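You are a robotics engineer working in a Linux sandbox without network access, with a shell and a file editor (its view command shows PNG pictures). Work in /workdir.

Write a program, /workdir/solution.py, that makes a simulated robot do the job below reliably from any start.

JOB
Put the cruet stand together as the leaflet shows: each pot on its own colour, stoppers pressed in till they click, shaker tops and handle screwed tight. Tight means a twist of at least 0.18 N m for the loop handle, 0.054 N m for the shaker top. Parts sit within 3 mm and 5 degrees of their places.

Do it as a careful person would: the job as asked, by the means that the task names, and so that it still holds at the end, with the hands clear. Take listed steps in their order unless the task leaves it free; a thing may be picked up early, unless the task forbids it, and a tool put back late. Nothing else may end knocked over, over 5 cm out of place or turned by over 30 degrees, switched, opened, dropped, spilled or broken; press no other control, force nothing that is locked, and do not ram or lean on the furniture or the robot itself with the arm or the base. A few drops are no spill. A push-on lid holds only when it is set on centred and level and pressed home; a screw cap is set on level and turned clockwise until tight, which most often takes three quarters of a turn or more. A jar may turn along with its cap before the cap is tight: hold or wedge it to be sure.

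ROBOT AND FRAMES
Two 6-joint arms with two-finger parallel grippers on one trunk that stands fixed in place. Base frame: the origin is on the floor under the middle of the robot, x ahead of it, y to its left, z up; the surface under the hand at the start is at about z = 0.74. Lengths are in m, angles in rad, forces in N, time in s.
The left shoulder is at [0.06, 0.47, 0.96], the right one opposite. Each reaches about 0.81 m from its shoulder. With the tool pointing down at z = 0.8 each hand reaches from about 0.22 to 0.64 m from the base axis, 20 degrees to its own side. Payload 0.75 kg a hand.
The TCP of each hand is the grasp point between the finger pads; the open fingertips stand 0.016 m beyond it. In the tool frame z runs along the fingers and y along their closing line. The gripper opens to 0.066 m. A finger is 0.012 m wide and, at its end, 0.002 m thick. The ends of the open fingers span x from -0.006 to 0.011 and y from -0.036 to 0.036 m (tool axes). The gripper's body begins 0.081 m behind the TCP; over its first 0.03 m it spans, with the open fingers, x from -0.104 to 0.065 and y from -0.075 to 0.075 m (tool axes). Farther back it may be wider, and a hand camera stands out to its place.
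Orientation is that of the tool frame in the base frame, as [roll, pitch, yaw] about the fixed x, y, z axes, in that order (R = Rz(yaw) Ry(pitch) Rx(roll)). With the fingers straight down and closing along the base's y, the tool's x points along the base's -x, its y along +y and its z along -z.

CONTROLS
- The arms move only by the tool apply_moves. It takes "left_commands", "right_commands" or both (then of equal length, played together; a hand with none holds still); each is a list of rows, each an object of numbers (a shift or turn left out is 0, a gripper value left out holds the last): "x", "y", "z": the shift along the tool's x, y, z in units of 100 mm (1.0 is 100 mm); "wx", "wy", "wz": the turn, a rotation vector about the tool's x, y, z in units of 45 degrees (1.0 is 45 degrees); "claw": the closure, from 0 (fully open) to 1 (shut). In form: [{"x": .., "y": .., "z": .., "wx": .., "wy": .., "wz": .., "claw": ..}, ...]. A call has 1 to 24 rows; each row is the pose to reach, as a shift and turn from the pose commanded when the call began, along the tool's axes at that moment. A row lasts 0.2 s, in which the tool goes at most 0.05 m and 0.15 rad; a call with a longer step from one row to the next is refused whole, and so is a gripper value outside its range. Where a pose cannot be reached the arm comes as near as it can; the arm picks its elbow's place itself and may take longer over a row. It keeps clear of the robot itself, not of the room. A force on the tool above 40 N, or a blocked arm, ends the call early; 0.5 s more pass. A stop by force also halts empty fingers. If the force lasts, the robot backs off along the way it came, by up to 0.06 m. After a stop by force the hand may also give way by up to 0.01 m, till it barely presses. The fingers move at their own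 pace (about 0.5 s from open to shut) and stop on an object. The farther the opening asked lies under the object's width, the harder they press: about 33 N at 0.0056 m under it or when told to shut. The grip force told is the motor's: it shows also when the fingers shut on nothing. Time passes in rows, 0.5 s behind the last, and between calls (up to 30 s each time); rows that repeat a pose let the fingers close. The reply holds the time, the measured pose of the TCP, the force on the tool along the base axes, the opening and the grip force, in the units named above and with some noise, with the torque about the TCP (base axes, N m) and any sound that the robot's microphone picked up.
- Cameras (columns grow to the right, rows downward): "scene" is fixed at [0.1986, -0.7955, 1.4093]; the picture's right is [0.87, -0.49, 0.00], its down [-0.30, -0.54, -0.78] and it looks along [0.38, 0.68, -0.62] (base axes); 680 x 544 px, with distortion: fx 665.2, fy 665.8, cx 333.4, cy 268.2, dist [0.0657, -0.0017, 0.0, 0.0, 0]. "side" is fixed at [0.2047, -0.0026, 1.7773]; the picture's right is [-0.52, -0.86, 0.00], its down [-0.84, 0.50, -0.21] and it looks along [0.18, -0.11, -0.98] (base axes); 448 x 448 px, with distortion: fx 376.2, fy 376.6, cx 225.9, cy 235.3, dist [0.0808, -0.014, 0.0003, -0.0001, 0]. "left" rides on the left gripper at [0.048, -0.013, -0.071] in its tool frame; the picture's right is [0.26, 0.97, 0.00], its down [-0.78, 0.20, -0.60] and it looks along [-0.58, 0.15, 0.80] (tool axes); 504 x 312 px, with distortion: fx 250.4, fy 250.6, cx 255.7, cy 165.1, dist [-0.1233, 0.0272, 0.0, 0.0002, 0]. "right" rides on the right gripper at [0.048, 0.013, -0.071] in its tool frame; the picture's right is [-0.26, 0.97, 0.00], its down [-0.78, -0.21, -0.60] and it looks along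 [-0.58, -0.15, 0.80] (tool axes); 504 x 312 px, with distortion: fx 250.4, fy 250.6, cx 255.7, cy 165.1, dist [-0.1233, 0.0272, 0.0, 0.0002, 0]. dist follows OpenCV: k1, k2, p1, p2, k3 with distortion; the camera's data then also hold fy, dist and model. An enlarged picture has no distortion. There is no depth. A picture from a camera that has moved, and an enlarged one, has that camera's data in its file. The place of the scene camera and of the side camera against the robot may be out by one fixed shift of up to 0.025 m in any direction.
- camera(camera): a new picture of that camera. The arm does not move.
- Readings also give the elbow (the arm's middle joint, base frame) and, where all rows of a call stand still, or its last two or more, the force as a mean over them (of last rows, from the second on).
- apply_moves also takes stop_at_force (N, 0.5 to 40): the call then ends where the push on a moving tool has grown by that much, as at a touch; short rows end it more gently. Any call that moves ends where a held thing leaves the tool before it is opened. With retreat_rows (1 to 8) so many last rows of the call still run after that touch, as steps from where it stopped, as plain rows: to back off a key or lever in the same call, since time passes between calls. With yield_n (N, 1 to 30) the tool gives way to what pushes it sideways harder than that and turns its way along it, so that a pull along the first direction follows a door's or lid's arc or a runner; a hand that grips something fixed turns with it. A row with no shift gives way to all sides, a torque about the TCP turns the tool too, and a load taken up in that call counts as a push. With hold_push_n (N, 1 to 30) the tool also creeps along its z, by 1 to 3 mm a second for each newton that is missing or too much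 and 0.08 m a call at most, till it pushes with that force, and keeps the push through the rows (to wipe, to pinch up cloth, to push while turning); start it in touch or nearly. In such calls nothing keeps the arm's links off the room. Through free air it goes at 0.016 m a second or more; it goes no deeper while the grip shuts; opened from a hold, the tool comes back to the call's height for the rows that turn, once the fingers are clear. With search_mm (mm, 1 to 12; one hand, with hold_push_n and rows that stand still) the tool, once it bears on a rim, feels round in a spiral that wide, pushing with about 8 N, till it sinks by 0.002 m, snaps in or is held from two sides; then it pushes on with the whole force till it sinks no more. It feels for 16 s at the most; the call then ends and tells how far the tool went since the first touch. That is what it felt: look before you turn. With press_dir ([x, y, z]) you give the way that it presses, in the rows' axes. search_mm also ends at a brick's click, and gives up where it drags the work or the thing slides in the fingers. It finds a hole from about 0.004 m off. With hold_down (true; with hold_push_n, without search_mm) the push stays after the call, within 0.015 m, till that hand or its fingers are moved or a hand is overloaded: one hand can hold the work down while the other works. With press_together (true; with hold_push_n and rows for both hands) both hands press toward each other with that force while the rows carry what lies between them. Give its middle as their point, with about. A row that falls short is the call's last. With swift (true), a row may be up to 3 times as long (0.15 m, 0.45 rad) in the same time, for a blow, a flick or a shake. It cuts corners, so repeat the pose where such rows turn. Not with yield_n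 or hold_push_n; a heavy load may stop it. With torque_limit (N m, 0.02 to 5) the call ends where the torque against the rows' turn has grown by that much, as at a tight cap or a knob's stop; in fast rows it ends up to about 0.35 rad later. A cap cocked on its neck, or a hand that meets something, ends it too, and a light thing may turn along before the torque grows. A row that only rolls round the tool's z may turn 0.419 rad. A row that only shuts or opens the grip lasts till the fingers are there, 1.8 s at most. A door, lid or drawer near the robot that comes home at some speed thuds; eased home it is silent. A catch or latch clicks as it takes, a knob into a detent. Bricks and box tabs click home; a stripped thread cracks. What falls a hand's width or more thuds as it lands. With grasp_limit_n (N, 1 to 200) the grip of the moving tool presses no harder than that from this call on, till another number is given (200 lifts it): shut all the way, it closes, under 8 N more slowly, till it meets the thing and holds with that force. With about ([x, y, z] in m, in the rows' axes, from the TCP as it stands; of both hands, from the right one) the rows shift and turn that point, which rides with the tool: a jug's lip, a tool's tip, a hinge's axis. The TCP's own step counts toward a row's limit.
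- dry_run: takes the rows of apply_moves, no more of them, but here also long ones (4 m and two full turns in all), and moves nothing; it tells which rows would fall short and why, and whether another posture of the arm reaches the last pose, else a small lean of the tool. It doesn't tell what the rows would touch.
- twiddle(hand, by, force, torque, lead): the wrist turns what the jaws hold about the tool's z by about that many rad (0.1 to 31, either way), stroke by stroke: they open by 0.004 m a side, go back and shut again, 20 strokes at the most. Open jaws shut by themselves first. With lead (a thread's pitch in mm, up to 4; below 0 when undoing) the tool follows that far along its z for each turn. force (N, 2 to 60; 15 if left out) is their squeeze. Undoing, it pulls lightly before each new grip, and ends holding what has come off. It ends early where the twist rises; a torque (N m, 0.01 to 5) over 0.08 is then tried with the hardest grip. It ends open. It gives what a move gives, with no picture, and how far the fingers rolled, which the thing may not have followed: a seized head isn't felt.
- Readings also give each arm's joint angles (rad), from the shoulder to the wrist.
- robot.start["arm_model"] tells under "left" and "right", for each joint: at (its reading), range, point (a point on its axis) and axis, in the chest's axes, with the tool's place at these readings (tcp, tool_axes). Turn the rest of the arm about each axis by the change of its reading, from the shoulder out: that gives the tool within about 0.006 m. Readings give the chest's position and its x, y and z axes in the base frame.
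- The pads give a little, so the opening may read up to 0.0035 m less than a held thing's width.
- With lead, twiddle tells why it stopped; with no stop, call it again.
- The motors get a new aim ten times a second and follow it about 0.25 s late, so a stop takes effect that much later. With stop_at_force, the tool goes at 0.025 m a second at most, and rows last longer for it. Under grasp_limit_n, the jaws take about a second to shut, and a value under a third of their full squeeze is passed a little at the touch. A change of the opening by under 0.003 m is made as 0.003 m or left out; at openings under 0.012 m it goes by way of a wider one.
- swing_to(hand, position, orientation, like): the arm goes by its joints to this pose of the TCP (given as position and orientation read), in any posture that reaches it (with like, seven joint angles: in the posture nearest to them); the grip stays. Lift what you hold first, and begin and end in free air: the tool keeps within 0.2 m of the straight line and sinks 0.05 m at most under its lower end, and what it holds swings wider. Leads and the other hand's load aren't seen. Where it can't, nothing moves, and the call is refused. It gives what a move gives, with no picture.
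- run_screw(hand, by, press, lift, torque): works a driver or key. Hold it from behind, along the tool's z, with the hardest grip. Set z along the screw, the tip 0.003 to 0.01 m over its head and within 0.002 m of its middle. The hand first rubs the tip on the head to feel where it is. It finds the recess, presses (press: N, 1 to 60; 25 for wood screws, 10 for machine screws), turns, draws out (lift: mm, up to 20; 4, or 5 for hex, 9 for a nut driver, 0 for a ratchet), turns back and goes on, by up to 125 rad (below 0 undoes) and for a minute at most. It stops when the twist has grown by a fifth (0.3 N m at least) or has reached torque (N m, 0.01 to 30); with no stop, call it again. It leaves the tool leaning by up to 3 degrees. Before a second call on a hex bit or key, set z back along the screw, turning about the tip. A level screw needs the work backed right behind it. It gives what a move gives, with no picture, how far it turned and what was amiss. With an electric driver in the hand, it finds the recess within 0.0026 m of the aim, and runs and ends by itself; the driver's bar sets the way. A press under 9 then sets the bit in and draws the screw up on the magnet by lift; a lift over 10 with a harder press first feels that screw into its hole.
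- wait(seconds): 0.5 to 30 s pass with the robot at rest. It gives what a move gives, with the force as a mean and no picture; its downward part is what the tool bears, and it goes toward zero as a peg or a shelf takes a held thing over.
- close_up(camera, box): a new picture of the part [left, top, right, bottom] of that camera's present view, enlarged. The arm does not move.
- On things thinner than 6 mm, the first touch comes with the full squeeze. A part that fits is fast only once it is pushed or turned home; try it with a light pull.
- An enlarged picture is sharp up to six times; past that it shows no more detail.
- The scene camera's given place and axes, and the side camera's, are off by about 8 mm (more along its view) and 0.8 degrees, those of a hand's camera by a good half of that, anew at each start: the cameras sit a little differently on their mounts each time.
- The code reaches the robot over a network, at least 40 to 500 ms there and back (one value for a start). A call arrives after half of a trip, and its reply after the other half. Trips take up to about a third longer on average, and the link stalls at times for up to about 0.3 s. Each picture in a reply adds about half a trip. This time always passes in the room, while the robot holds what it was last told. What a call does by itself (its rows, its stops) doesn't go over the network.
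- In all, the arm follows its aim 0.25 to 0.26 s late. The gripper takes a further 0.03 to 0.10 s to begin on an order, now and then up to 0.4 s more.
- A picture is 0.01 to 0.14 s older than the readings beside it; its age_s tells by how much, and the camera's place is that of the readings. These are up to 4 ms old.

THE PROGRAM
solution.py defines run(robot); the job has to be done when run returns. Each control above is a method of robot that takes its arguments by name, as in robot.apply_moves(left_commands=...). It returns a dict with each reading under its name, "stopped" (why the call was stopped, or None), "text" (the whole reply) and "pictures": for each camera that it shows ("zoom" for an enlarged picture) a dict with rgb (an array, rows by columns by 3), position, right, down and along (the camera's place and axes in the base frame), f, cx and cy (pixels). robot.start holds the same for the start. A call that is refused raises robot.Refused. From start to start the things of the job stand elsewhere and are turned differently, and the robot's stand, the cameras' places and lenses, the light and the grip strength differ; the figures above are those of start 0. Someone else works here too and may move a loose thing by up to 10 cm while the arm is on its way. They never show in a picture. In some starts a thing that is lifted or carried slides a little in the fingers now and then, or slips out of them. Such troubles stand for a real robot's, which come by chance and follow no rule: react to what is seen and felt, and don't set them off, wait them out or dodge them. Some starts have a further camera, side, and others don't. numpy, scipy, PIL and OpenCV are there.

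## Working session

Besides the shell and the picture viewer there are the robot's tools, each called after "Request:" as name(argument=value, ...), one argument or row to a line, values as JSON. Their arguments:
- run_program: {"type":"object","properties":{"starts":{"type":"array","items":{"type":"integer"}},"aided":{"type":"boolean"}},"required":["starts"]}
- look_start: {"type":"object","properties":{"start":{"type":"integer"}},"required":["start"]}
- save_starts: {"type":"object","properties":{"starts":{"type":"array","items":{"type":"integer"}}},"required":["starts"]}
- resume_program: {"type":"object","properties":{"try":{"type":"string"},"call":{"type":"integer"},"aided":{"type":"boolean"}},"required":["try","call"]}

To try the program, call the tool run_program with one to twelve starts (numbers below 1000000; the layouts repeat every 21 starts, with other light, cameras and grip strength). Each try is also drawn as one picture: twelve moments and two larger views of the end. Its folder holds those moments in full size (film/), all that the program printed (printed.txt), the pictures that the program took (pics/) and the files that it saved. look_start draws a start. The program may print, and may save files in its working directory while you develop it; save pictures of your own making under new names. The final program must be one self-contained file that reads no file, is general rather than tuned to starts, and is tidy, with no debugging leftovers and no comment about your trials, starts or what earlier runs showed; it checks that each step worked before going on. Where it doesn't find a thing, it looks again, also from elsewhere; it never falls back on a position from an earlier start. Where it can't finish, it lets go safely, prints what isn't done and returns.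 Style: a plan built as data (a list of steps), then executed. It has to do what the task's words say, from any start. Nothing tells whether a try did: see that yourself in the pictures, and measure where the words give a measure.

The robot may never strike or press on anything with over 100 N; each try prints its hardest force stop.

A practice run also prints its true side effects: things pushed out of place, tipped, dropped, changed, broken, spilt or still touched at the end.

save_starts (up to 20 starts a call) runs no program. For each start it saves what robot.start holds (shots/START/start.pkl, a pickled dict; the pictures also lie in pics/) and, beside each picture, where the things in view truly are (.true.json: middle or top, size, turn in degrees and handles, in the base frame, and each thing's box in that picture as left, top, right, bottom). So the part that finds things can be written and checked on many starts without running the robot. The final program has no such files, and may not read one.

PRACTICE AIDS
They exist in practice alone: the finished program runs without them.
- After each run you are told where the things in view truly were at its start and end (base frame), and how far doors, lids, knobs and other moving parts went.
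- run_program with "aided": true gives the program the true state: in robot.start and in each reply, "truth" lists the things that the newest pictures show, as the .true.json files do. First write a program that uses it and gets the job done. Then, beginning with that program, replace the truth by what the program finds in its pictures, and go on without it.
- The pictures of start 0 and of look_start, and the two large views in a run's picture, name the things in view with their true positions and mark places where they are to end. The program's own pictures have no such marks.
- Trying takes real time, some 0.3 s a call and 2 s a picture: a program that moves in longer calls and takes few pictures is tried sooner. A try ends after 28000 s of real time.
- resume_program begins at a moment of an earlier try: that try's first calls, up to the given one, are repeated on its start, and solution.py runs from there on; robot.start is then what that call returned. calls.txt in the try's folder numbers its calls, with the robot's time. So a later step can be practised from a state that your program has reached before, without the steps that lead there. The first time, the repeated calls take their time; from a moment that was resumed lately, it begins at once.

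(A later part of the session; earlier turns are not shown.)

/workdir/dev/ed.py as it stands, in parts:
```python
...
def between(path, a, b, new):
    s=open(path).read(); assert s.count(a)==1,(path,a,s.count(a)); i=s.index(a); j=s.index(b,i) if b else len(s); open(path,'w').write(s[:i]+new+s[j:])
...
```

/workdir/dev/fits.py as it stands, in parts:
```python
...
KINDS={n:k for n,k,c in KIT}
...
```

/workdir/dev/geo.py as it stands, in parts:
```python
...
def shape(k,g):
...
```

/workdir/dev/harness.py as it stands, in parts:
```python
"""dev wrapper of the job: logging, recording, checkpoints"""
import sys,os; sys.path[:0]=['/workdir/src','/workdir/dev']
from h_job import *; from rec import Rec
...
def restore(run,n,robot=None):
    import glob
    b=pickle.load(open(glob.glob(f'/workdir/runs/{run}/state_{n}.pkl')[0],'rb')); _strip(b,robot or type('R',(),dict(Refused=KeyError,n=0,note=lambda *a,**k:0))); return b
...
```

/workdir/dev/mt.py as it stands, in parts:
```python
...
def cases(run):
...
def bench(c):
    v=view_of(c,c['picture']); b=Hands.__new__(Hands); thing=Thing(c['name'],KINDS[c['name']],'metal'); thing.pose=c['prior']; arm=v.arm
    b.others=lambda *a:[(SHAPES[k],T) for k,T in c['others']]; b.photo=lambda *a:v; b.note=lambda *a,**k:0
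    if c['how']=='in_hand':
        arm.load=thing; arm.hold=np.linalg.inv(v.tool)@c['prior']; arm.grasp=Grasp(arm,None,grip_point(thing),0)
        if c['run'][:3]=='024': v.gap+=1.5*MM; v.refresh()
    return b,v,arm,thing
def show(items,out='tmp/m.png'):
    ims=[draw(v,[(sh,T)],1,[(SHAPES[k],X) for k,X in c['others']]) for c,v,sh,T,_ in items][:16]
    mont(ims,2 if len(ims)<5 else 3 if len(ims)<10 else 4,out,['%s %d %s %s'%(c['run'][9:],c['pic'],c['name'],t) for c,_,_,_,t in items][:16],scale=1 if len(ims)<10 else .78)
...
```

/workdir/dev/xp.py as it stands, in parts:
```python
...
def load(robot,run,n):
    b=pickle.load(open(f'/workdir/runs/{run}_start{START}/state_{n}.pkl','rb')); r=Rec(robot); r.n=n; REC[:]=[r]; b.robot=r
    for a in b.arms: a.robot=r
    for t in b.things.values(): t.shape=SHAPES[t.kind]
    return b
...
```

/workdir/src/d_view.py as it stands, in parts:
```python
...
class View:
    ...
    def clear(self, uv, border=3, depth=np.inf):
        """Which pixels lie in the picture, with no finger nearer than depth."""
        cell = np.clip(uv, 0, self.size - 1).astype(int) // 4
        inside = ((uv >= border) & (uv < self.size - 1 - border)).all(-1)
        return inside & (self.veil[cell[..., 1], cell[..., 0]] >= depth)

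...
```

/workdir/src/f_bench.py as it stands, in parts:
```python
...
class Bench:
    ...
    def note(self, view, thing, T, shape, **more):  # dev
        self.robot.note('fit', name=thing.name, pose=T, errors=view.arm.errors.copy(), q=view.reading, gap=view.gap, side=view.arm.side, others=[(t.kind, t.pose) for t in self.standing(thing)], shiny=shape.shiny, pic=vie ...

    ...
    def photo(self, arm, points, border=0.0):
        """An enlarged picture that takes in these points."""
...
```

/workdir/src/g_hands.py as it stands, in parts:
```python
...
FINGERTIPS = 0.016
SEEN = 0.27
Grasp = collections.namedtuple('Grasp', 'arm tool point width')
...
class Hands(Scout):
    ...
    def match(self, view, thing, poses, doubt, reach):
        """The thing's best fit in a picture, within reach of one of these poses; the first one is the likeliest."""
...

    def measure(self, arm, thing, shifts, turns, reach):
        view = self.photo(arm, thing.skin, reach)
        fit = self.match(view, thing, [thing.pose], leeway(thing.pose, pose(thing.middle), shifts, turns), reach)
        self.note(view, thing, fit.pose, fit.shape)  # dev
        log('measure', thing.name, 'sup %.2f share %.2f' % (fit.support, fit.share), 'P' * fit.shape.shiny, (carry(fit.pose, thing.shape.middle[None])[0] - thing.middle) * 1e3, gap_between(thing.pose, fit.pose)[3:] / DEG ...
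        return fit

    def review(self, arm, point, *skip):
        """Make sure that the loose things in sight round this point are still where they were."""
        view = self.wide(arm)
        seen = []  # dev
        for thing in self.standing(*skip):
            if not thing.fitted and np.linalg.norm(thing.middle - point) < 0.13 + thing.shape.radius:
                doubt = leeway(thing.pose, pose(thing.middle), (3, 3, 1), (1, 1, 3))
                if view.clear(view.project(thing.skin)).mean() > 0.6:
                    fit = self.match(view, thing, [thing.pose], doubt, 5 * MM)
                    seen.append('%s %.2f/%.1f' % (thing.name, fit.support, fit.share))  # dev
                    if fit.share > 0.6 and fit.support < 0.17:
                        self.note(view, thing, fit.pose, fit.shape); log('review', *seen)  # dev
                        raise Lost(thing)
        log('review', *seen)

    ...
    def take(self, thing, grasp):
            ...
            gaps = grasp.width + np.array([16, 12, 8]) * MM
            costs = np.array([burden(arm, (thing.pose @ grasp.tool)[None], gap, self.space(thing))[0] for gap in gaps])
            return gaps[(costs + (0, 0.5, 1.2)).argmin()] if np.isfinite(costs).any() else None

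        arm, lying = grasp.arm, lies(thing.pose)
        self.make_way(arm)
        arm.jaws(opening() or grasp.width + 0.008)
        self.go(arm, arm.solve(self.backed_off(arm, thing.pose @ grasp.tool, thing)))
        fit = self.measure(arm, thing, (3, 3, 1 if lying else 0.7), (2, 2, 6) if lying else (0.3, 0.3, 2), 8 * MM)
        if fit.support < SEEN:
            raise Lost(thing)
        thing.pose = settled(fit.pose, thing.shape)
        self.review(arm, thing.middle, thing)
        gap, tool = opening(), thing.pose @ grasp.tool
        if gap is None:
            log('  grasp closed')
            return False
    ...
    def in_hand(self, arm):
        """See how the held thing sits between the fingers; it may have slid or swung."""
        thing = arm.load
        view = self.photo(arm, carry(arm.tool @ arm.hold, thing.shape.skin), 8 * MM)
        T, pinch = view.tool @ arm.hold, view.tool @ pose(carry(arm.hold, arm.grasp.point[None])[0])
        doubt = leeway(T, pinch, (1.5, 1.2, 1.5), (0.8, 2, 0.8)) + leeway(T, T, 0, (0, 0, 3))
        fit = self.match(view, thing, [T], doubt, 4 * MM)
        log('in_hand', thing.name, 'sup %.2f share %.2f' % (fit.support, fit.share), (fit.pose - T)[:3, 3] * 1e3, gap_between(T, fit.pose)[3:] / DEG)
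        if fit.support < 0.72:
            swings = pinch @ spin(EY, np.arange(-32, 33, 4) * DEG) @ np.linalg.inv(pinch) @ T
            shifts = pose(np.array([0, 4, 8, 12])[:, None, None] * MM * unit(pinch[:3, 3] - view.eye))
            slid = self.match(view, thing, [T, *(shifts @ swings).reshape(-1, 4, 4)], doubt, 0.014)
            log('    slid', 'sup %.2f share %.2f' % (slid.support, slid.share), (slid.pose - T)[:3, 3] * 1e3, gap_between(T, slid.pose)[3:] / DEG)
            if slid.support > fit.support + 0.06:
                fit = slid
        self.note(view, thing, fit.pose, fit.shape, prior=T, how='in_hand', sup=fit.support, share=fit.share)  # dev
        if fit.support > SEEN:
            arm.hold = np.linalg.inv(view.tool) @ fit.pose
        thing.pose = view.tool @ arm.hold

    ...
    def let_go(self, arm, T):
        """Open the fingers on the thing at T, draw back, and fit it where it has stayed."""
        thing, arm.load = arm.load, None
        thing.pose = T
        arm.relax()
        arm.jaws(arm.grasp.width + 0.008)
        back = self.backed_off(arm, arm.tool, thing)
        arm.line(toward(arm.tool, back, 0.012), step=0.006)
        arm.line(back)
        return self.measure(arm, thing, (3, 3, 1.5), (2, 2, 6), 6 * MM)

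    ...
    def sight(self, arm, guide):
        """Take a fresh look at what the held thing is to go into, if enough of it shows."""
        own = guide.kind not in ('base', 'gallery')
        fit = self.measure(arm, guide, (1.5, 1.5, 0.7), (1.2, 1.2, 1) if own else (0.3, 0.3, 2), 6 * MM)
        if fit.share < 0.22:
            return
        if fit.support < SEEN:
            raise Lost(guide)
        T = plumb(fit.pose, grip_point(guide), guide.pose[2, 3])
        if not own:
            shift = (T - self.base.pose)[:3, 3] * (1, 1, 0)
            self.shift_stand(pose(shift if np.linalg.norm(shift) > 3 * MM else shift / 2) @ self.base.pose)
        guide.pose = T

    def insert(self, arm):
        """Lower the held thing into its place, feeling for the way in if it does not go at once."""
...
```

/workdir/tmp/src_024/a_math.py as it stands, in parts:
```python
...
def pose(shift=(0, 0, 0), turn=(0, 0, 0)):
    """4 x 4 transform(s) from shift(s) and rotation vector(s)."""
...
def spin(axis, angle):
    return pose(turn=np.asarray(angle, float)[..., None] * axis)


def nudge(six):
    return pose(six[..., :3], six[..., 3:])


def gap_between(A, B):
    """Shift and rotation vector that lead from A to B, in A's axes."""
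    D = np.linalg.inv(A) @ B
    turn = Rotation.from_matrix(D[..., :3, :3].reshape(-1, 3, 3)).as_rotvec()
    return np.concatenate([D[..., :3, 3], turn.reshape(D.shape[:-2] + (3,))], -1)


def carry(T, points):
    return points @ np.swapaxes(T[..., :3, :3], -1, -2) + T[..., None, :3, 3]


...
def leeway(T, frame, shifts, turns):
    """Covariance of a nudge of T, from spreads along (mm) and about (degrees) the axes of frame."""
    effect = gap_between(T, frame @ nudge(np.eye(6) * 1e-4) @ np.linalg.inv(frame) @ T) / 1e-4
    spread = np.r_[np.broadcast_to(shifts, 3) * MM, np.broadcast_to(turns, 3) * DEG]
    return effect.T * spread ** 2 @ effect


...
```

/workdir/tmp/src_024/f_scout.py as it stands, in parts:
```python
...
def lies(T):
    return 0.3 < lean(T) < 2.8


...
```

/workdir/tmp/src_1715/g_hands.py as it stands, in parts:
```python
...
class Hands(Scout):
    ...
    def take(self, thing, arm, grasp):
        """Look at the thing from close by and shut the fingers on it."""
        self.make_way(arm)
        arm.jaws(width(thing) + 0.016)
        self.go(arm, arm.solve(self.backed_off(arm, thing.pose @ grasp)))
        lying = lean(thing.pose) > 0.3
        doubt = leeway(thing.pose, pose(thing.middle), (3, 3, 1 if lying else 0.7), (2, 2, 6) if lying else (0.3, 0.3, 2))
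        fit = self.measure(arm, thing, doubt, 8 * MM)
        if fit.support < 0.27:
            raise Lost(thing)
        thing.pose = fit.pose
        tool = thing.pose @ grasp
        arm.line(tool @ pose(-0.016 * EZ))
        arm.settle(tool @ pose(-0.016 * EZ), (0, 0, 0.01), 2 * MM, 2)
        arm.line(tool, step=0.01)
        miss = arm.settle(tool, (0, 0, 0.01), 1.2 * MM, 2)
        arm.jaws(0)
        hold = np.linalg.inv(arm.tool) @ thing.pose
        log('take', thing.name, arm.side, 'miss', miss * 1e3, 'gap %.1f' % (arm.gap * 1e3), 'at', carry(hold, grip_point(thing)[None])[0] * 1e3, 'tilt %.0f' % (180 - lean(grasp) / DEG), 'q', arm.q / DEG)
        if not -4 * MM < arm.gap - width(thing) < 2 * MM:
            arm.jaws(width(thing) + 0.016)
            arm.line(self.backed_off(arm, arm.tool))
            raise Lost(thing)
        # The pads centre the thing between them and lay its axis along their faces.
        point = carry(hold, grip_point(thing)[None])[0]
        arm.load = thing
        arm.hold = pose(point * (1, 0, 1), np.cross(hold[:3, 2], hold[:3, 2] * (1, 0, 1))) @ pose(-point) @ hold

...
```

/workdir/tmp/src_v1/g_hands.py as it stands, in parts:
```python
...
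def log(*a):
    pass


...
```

```bash
cd /workdir && cat > tmp/t4.py <<'EOF'
import sys,time,glob; sys.path[:0]=['/workdir/dev']
from harness import *
for s in (21,22,26,28):
    n=min(int(f.split('_')[-1][:-4]) for f in glob.glob(f'runs/024_start{s}/state_*.pkl'))
    j=restore(f'024_start{s}',n)
    for k,a in enumerate(j.arms):
        Cv=j.rig.doubt[15*k+9:15*k+15,15*k+9:15*k+15]
        p=np.array([[0,0,.008]]); f=lambda e:carry(a.told_mount@nudge(e)@np.linalg.inv(a.mount),p)[0]
        J=np.array([(f(a.errors[9:]+1e-5*e)-f(a.errors[9:]))/1e-5 for e in np.eye(6)]).T
        print(s,a.side,'tcp sd',np.sqrt(np.diag(J@Cv@J.T))*1e3,'told-based shift',(f(np.zeros(6))-p[0])*1e3,'mount',a.errors[9:]/np.repeat([MM,DEG],3),'off',a.errors[:6]/DEG,a.errors[6:9]*1e3)
EOF
OMP_NUM_THREADS=1 python3 tmp/t4.py; grep "stroke gap" runs/024_start21/log.txt | head -30
```

```text
21 left tcp sd [0.46 0.37 0.68] told-based shift [ 3.49 -2.14 -1.56] mount [ 1.09  1.18  3.49 -0.67  0.06 -0.01] off [ 1.16 -0.06 -0.4  -3.84 -1.65 -3.88] [-8.78  4.55 -0.5 ]
21 right tcp sd [0.43 0.36 0.57] told-based shift [ 4.39 -1.01 -4.83] mount [ 1.88 -0.07  6.21 -0.26  0.14  0.1 ] off [-0.31  0.12 -0.12  0.88 -3.82  1.24] [-13.32  -2.49  -0.2 ]
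22 left tcp sd [0.47 0.39 0.62] told-based shift [-2.48 -3.33 -8.12] mount [ 3.28 -7.04  5.56 -0.64  0.37  0.23] off [-1.04 -0.16  0.27  3.24 -1.4  -2.04] [-3.66 -0.63 -0.59]
22 right tcp sd [0.39 0.4  0.54] told-based shift [1.23 3.43 4.35] mount [-2.46  4.13 -2.29 -0.08 -0.3  -0.2 ] off [ 0.5   0.02  0.48 -1.47  1.97  0.12] [ 9.78 -0.59  1.3 ]
26 left tcp sd [0.49 0.42 0.7 ] told-based shift [-1.75  2.22  0.02] mount [-1.89 -1.81 -1.36  0.    0.11  0.1 ] off [-0.38  0.12 -0.07  1.21  0.39  0.18] [1.65 0.38 0.46]
26 right tcp sd [0.47 0.39 0.67] told-based shift [ 3.5  -3.43 -4.96] mount [ 3.73 -1.02  5.44 -0.05  0.31  0.21] off [-0.62 -0.16 -0.06  2.21  1.31  0.6 ] [ 3.4  -2.75 -1.06]
28 left tcp sd [0.39 0.37 0.62] told-based shift [-0.7  -0.33  4.03] mount [ 0.7   0.68 -3.69 -0.74 -0.12 -0.04] off [-0.34  0.13  0.22  0.82 -1.94  4.36] [-4.53  2.49  1.54]
28 right tcp sd [0.42 0.39 0.64] told-based shift [ 6.   -1.86  1.29] mount [ 3.48  4.84  2.11 -0.12 -0.08 -0.13] off [-1.34 -0.1   0.02  4.89 -0.19 -3.36] [-1.41 -6.47  1.33]
[782 1088] stroke gap 34.2 push 8.0 [ 1.24 -1.87 -0.9 ] [ 1.7 -1.1 12.9]
[795 1103] stroke gap 34.4 push 11.5 [ 0.25 -0.49  1.02] [ 3.   1.3 13.7]
[809 1120] stroke gap 34.6 push 12.0 [ 0.44 -1.43 -0.41] [ 3.3  0.5 14.6]
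[823 1136] stroke gap 34.9 push 8.0 [-0.72 -0.98  0.24] [ 3.7  0.7 13. ]
[836 1152] stroke gap 35.0 push 8.0 [ 0.78 -0.38 -0.02] [ 3.1  0.  14.3]
[849 1168] stroke gap 34.9 push 10.1 [-0.43 -0.29  0.5 ] [ 1.1 -1.1 13.9]
[864 1185] stroke gap 34.6 push 12.9 [ 0.26 -0.49  0.6 ] [ 4.3  1.2 12.3]
[935 1283] stroke gap 34.4 push 12.6 [-0.59 -0.62 -0.43] [ 2.8  3.1 12.3]
[948 1299] stroke gap 34.4 push 8.0 [-0.78 -0.47 -1.45] [ 3.   2.2 13.8]
[960 1314] stroke gap 34.9 push 8.0 [-0.55  1.33  0.33] [ 0.   1.6 13.8]
[972 1329] stroke gap 34.9 push 8.0 [-0.41  0.7  -0.09] [-0.1  1.3 14.3]
[988 1349] stroke gap 34.9 push 12.0 [-1.01 -0.53  0.19] [-1.6  0.5 15.1]
[1001 1365] stroke gap 34.7 push 8.0 [-1.   -0.33 -0.09] [ 0.6  1.5 12.3]
[1015 1381] stroke gap 34.4 push 13.5 [-0.32 -0.83 -0.07] [-0.4 -0.3 14.1]
[1028 1397] stroke gap 34.3 push 11.6 [-0.48  0.24  1.04] [ 1.6  0.  13.7]
[1175 1588] stroke gap 7.1 push 7.3 [ 1.65 -1.47  0.41] [0.3 0.1 9.4]
[1192 1610] stroke gap 5.3 push 6.4 [ 1.98 -1.4  -3.95] [ 2.5 -1.   9.6]
[1211 1635] stroke gap 7.1 push 7.2 [ 1.49 -0.63  1.68] [ 1.3 -0.9  9.8]
[1230 1660] stroke gap 7.0 push 6.4 [ 1.08 -0.52 -1.58] [ 1.2 -0.4 13.2]
[1248 1684] stroke gap 7.1 push 8.0 [0.53 0.47 2.02] [-0.5 -1.  10.5]
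[1268 1710] stroke gap 7.1 push 7.4 [ 1.29 -0.6   1.87] [-0.5 -1.4  9.8]
[1290 1737] stroke gap 7.1 push 6.2 [ 1.59 -1.66  0.13] [ 5.8  2.4 11.9]
[1308 1760] stroke gap 7.1 push 7.2 [0.55 0.41 0.22] [ 1.2  1.5 11.8]
[1326 1784] stroke gap 7.1 push 7.1 [1.01 0.5  0.13] [ 6.5  4.4 10.3]
[1361 1838] stroke gap 8.0 push 2.3 [ 0.03 -1.15 -2.17] [ 2.7 -0.2  9.8]
[1392 1888] stroke gap 10.2 push 0.0 [-0.82 -0.5  -1.35] [-1.6 -1.2  3. ]
[1412 1908] stroke gap 9.9 push 3.9 [-0.94 -0.72 -1.66] [0.6 0.2 9.2]
```

```bash
cd /workdir && cat > tmp/e1.py <<'EOF'
import sys; sys.path.insert(0,'/workdir/dev'); from ed import *
between(G,"    def measure(self","    def review(self",'''    def measure(self, arm, thing, shifts, turns):
        """Fit a thing in a close picture, looking farther afield if it is not just where it should be."""
        view, middle, T = self.photo(arm, thing.skin, 0.01), pose(thing.middle), thing.pose
        doubt = leeway(T, middle, shifts, turns)
        fit = self.match(view, thing, [T], doubt, 6 * MM)
        if fit.support < GOOD:
            yaws = np.zeros(1) if thing.shape.round and not lies(T) else np.arange(-18, 19, 3) * DEG
            far = self.match(view, thing, [T, *(middle @ spin(EZ, yaws) @ np.linalg.inv(middle) @ T)], doubt, 0.018)
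            log('    far %.2f after %.2f' % (far.support, fit.support))
            if far.support > fit.support + 0.08:
                fit = far
        self.note(view, thing, fit.pose, fit.shape, prior=T, how='measure', sup=fit.support, share=fit.share, args=(shifts, turns))  # dev
        log('measure', thing.name, 'sup %.2f share %.2f' % (fit.support, fit.share), 'P' * fit.shape.shiny, (carry(fit.pose, thing.shape.middle[None])[0] - thing.middle) * 1e3, gap_between(thing.pose, fit.pose)[3:] / DEG)
        return fit

''')
sub(G,"SEEN = 0.27","SEEN, GOOD = 0.38, 0.72")
sub(G,"if fit.support < 0.72:","if fit.support < GOOD:")
sub(G,"(2, 2, 6) if lying else (0.3, 0.3, 2), 8 * MM)","(2, 2, 6) if lying else (0.3, 0.3, 2))")
sub(G,"(3, 3, 1.5), (2, 2, 6), 6 * MM)","(3, 3, 1.5), (2, 2, 6))")
sub(G,"if own else (0.3, 0.3, 2), 6 * MM)","if own else (0.3, 0.3, 2))")
EOF
python3 tmp/e1.py
cat > tmp/t2.py <<'EOF'
import sys,time; sys.path[:0]=['/workdir/dev']
from mt import *
C=pickle.load(open('tmp/cases.pkl','rb'))
items=[]; L=[]; LOG[:]=[lambda *a:L.append(' '.join(map(str,a)))]
for i,c in enumerate(C):
    if c['how']=='measure':
        b,v,arm,t=bench(c); L.clear(); t0=time.time()
        if C[i-1]['how']=='in_hand' and C[i-1]['name']!=c['name']: 
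            args=((1.5,1.5,.7),(1.2,1.2,1) if t.kind not in('base','gallery') else (.3,.3,2)); h=C[i-1]; c['others']=c['others']+[(KINDS[h['name']],h['pose'])]
        elif C[i-1]['how']=='in_hand' or C[i-2]['how']=='in_hand' and C[i-2]['name']==c['name']: args=((3,3,1.5),(2,2,6))
        else: args=((3,3,1),(2,2,6)) if lies(t.pose) else ((3,3,.7),(.3,.3,2))
        f=b.measure(arm,t,*args)
        d=np.linalg.norm(carry(f.pose,t.shape.middle[None])-carry(c['pose'],t.shape.middle[None]))*1e3
        if f.support<.6 or d>1.2:
            print(c['run'][9:],c['pic'],'old %.2f d %.1f'%(c['sup'],d),'%.1fs'%(time.time()-t0),*L); items.append((c,v,f.shape,f.pose,'%.2f'%f.support))
show(items); len(items)>16 and show(items[16:],'tmp/m2.png')
EOF
OMP_NUM_THREADS=1 python3 tmp/t2.py
```

```text
21 309 old 0.11 d 22.8 0.1s     far 0.30 after 0.13 measure collar sup 0.30 share 1.00  [ 0.16 19.6  -0.48] [ 0.09 -0.43 -0.03]
21 366 old 0.42 d 3.5 0.4s     far 0.72 after 0.42 measure base sup 0.72 share 0.55  [-10.17  -6.62  -0.94] [ 0.17 -0.01 -0.02]
21 896 old 0.77 d 4.0 0.1s measure pepper shaker sup 0.90 share 0.45  [-0.18 -1.31  0.15] [-0.18  0.09  0.01]
21 1129 old 0.45 d 4.2 0.6s     far 0.64 after 0.53 measure handle sup 0.64 share 0.57  [-2.25 -4.52 -1.05] [-4.01  0.12 -0.1 ]
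21 1142 old 0.00 d 5.3 0.1s measure base sup 0.78 share 0.04  [ 0.8  -0.6  -0.39] [0.12 0.19 0.28]
21 1159 old 0.62 d 2.8 0.1s measure handle sup 0.78 share 0.59  [ 1.03 -0.22 -0.42] [0.06 0.53 1.87]
22 332 old 0.53 d 2.0 0.1s measure vinegar cruet sup 0.83 share 0.72  [-0.27  0.1   0.74] [ 0.04  0.25 -2.96]
22 412 old 0.32 d 2.1 0.1s     far 0.36 after 0.36 measure oil stopper sup 0.36 share 1.00  [-1.13 -0.76 -0.08] [-0.01  0.01 -0.03]
26 206 old 0.37 d 1.8 0.6s     far 0.43 after 0.43 measure handle sup 0.43 share 0.94  [-0.7  -0.27 -0.64] [ 0.2  -0.18  0.72]
26 224 old 0.44 d 0.7 0.6s     far 0.45 after 0.45 measure handle sup 0.45 share 0.69  [ 0.65 -0.54 -1.02] [0.73 1.11 0.  ]
26 312 old 0.55 d 0.0 0.4s     far 0.55 after 0.55 measure gallery sup 0.55 share 0.73  [-0.77  0.24  0.03] [ 0.02 -0.   -0.06]
26 355 old 0.56 d 1.9 0.4s     far 0.59 after 0.59 measure gallery sup 0.59 share 0.45  [ 0.21 -0.81  0.32] [-0.07  0.11  0.94]
26 377 old 0.45 d 1.8 0.1s     far 0.70 after 0.70 measure oil cruet sup 0.70 share 0.74  [ 1.54 -0.5   2.08] [ 0.05  2.07 -0.08]
26 394 old 0.58 d 2.1 0.3s     far 0.62 after 0.62 measure gallery sup 0.62 share 0.24  [-0.02 -1.29 -0.03] [-0.04  0.08 -1.1 ]
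26 417 old 0.50 d 1.3 0.2s     far 0.71 after 0.71 measure vinegar cruet sup 0.71 share 0.72  [ 1.12 -1.17  2.2 ] [-0.63  2.64  5.9 ]
26 435 old 0.55 d 2.5 0.3s     far 0.64 after 0.64 measure gallery sup 0.64 share 0.23  [-0.16 -0.44  0.09] [-0.07  0.01 -2.55]
26 472 old 0.00 d 6.7 0.0s     far 0.00 after 0.00 measure oil cruet sup 0.00 share 0.00  [0. 0. 0.] [0. 0. 0.]
26 546 old 0.00 d 5.6 0.1s     far 0.63 after 0.63 measure sauce cruet sup 0.63 share 0.38  [-0.32 -0.38  0.04] [-0.99 -0.8  -0.02]
26 748 old 0.07 d 15.7 0.2s     far 0.32 after 0.07 measure salt shaker sup 0.32 share 0.72  [-17.15   8.18  -1.79] [ 1.07 -1.87  0.16]
28 379 old 0.73 d 1.3 0.3s     far 0.71 after 0.71 measure gallery sup 0.71 share 0.19  [-0.15 -0.49  0.03] [-0.05  0.   -0.26]
28 496 old 0.29 d 4.4 0.3s     far 0.65 after 0.65 measure gallery sup 0.65 share 0.15  [-0.28 -1.27 -0.01] [ 0.03 -0.02  1.09]
28 517 old 0.04 d 20.8 0.2s     far 0.10 after 0.04 measure oil stopper sup 0.04 share 1.00  [ 4.64  6.89 -0.61] [ 0.13  0.   -0.  ]
28 549 old 0.22 d 1.3 0.1s     far 0.22 after 0.24 measure oil stopper sup 0.24 share 1.00  [ 0.2  -1.32  0.17] [ 0.03 -0.02  0.02]
28 782 old 0.00 d 8.2 0.0s     far 0.00 after 0.00 measure sauce cruet sup 0.00 share 0.00  [0. 0. 0.] [ 0.  0. -0.]
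28 824 old 0.53 d 0.5 0.4s     far 0.60 after 0.54 measure gallery sup 0.54 share 0.44  [ 0.16 -2.22  0.21] [ 0.01  0.04 -0.07]
28 881 old 0.00 d 0.0 0.0s     far 0.00 after 0.00 measure salt shaker sup 0.00 share 0.00  [0. 0. 0.] [0. 0. 0.]
```

View /workdir/tmp/m.png

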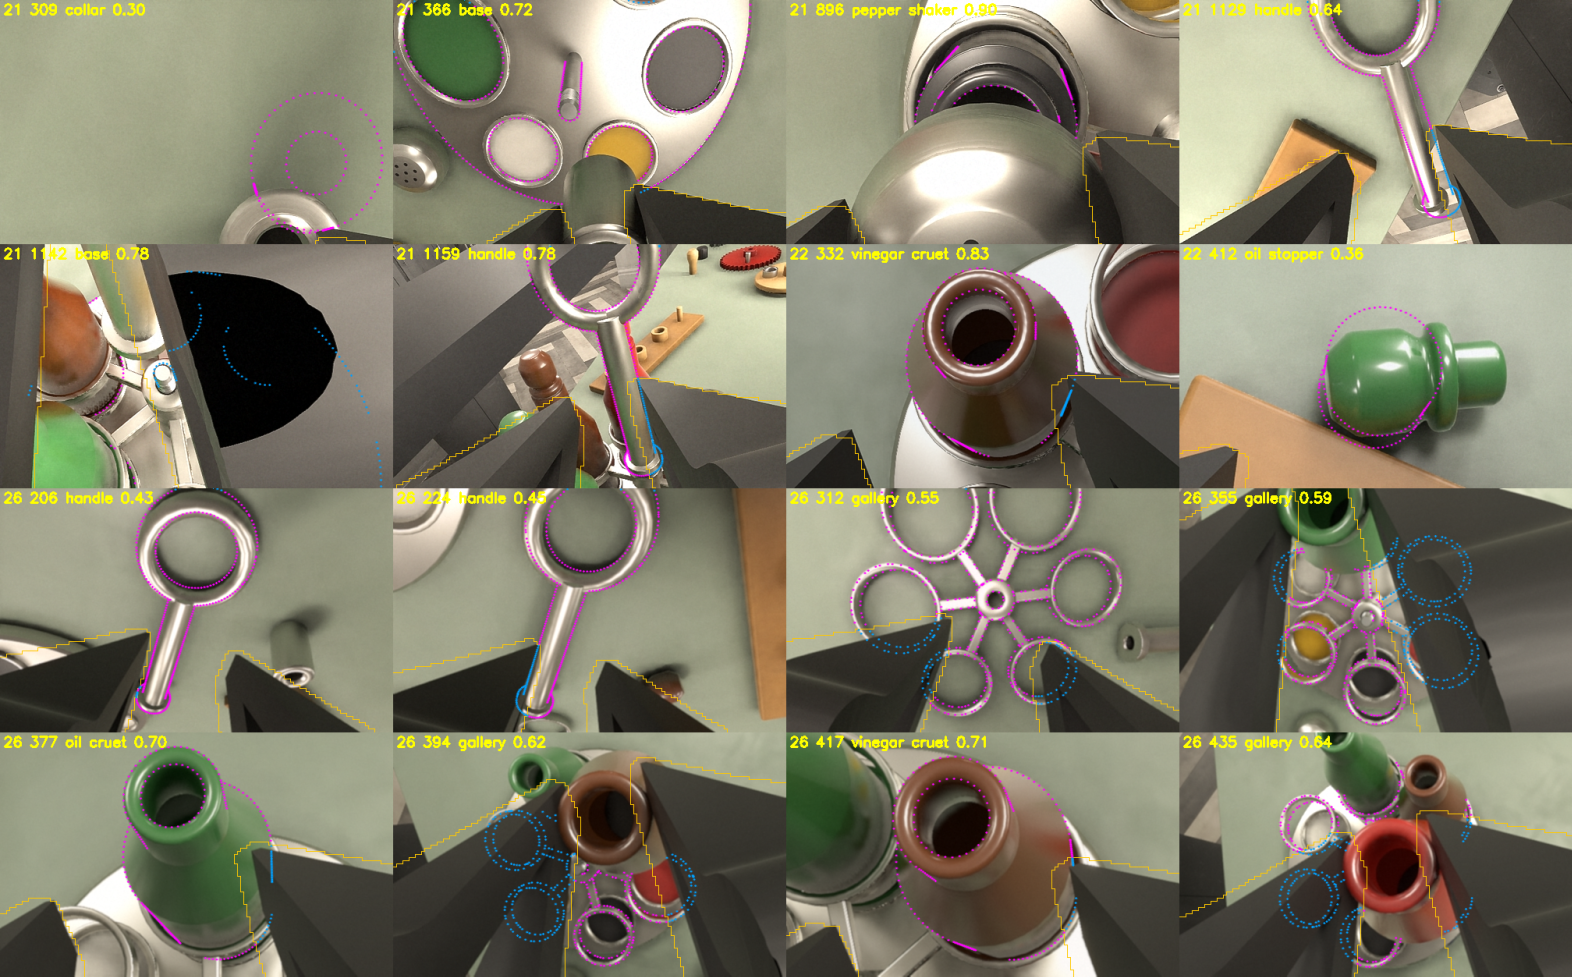

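```bash
cd /workdir && cut -c1-200 runs/024_start22/log.txt | sed -n '/== fit oil stopper/,$p' | grep -v "push\|press"; OMP_NUM_THREADS=1 python3 dev/fits.py 024_start22 365:420
```

```text
[373 535] == fit oil stopper
[373 535] plan oil stopper direct inf pick 0.4 put 0.1
[373 535]   staged 8.1 [0.49 0.13 0.75]
[378 549] measure oil stopper sup 0.80 share 1.00  [-0.36 -0.1  -1.57] [-0.02 -4.9  -0.01]
[380 551] review sauce stopper 0.75/1.0 handle 0.58/0.9 rest 0.84/0.9
[384 556] take oil stopper left miss [ 0.49 -0.57  0.14] gap 19.2 of 25 at [0.35 0.06 9.83] tilt 60 q [-24.  32. 114. -69.  21.  98.] [-3.  2.  2.]
[386 558] TROUBLE Lost('the oil stopper is not where it was expected')
[390 561] search 0 missing ['oil stopper'] doubtful []
[401 578]   found oil stopper 0.37 [435.09 241.67 757.49] 180
[401 578] search 1 missing [] doubtful [('oil stopper', np.float64(0.37), True)]
[408 596]   found oil stopper 0.33 [435.44 239.74 757.1 ] 0
[408 596] search 2 missing [] doubtful [('oil stopper', np.float64(0.33), False)]
[408 596] plan oil stopper direct 2.3 pick 0.1 put 0.1
[412 605] measure oil stopper sup 0.32 share 1.00  [ 0.97 -0.36  0.08] [ 0.02  0.01 -0.06]
[414 606] review
[417 610] take oil stopper left miss [-0.56 -0.2  -0.15] gap 3.0 of 36 at [-0.84 -2.63  7.93] tilt 40 q [-46.  31. 119.  84.  32.  49.] [-0.7  0.4  0.5]
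[419 612] TROUBLE Lost('the oil stopper is not where it was expected')
[423 616] search 0 missing ['oil stopper'] doubtful []
[434 634]   found oil stopper 0.58 [435.27 241.92 748.49] 94
[434 634] search 1 missing [] doubtful []
[434 634] plan oil stopper direct inf pick inf put 0.1
[434 634] TROUBLE Trouble('no hand can take the oil stopper and move it as it has to be moved')
[438 640] plan oil stopper direct inf pick inf put 0.1
[438 640] TROUBLE Trouble('no hand can take the oil stopper and move it as it has to be moved')
[442 644] plan oil stopper direct inf pick inf put 0.1
[442 644] TROUBLE Trouble('no hand can take the oil stopper and move it as it has to be moved')
```

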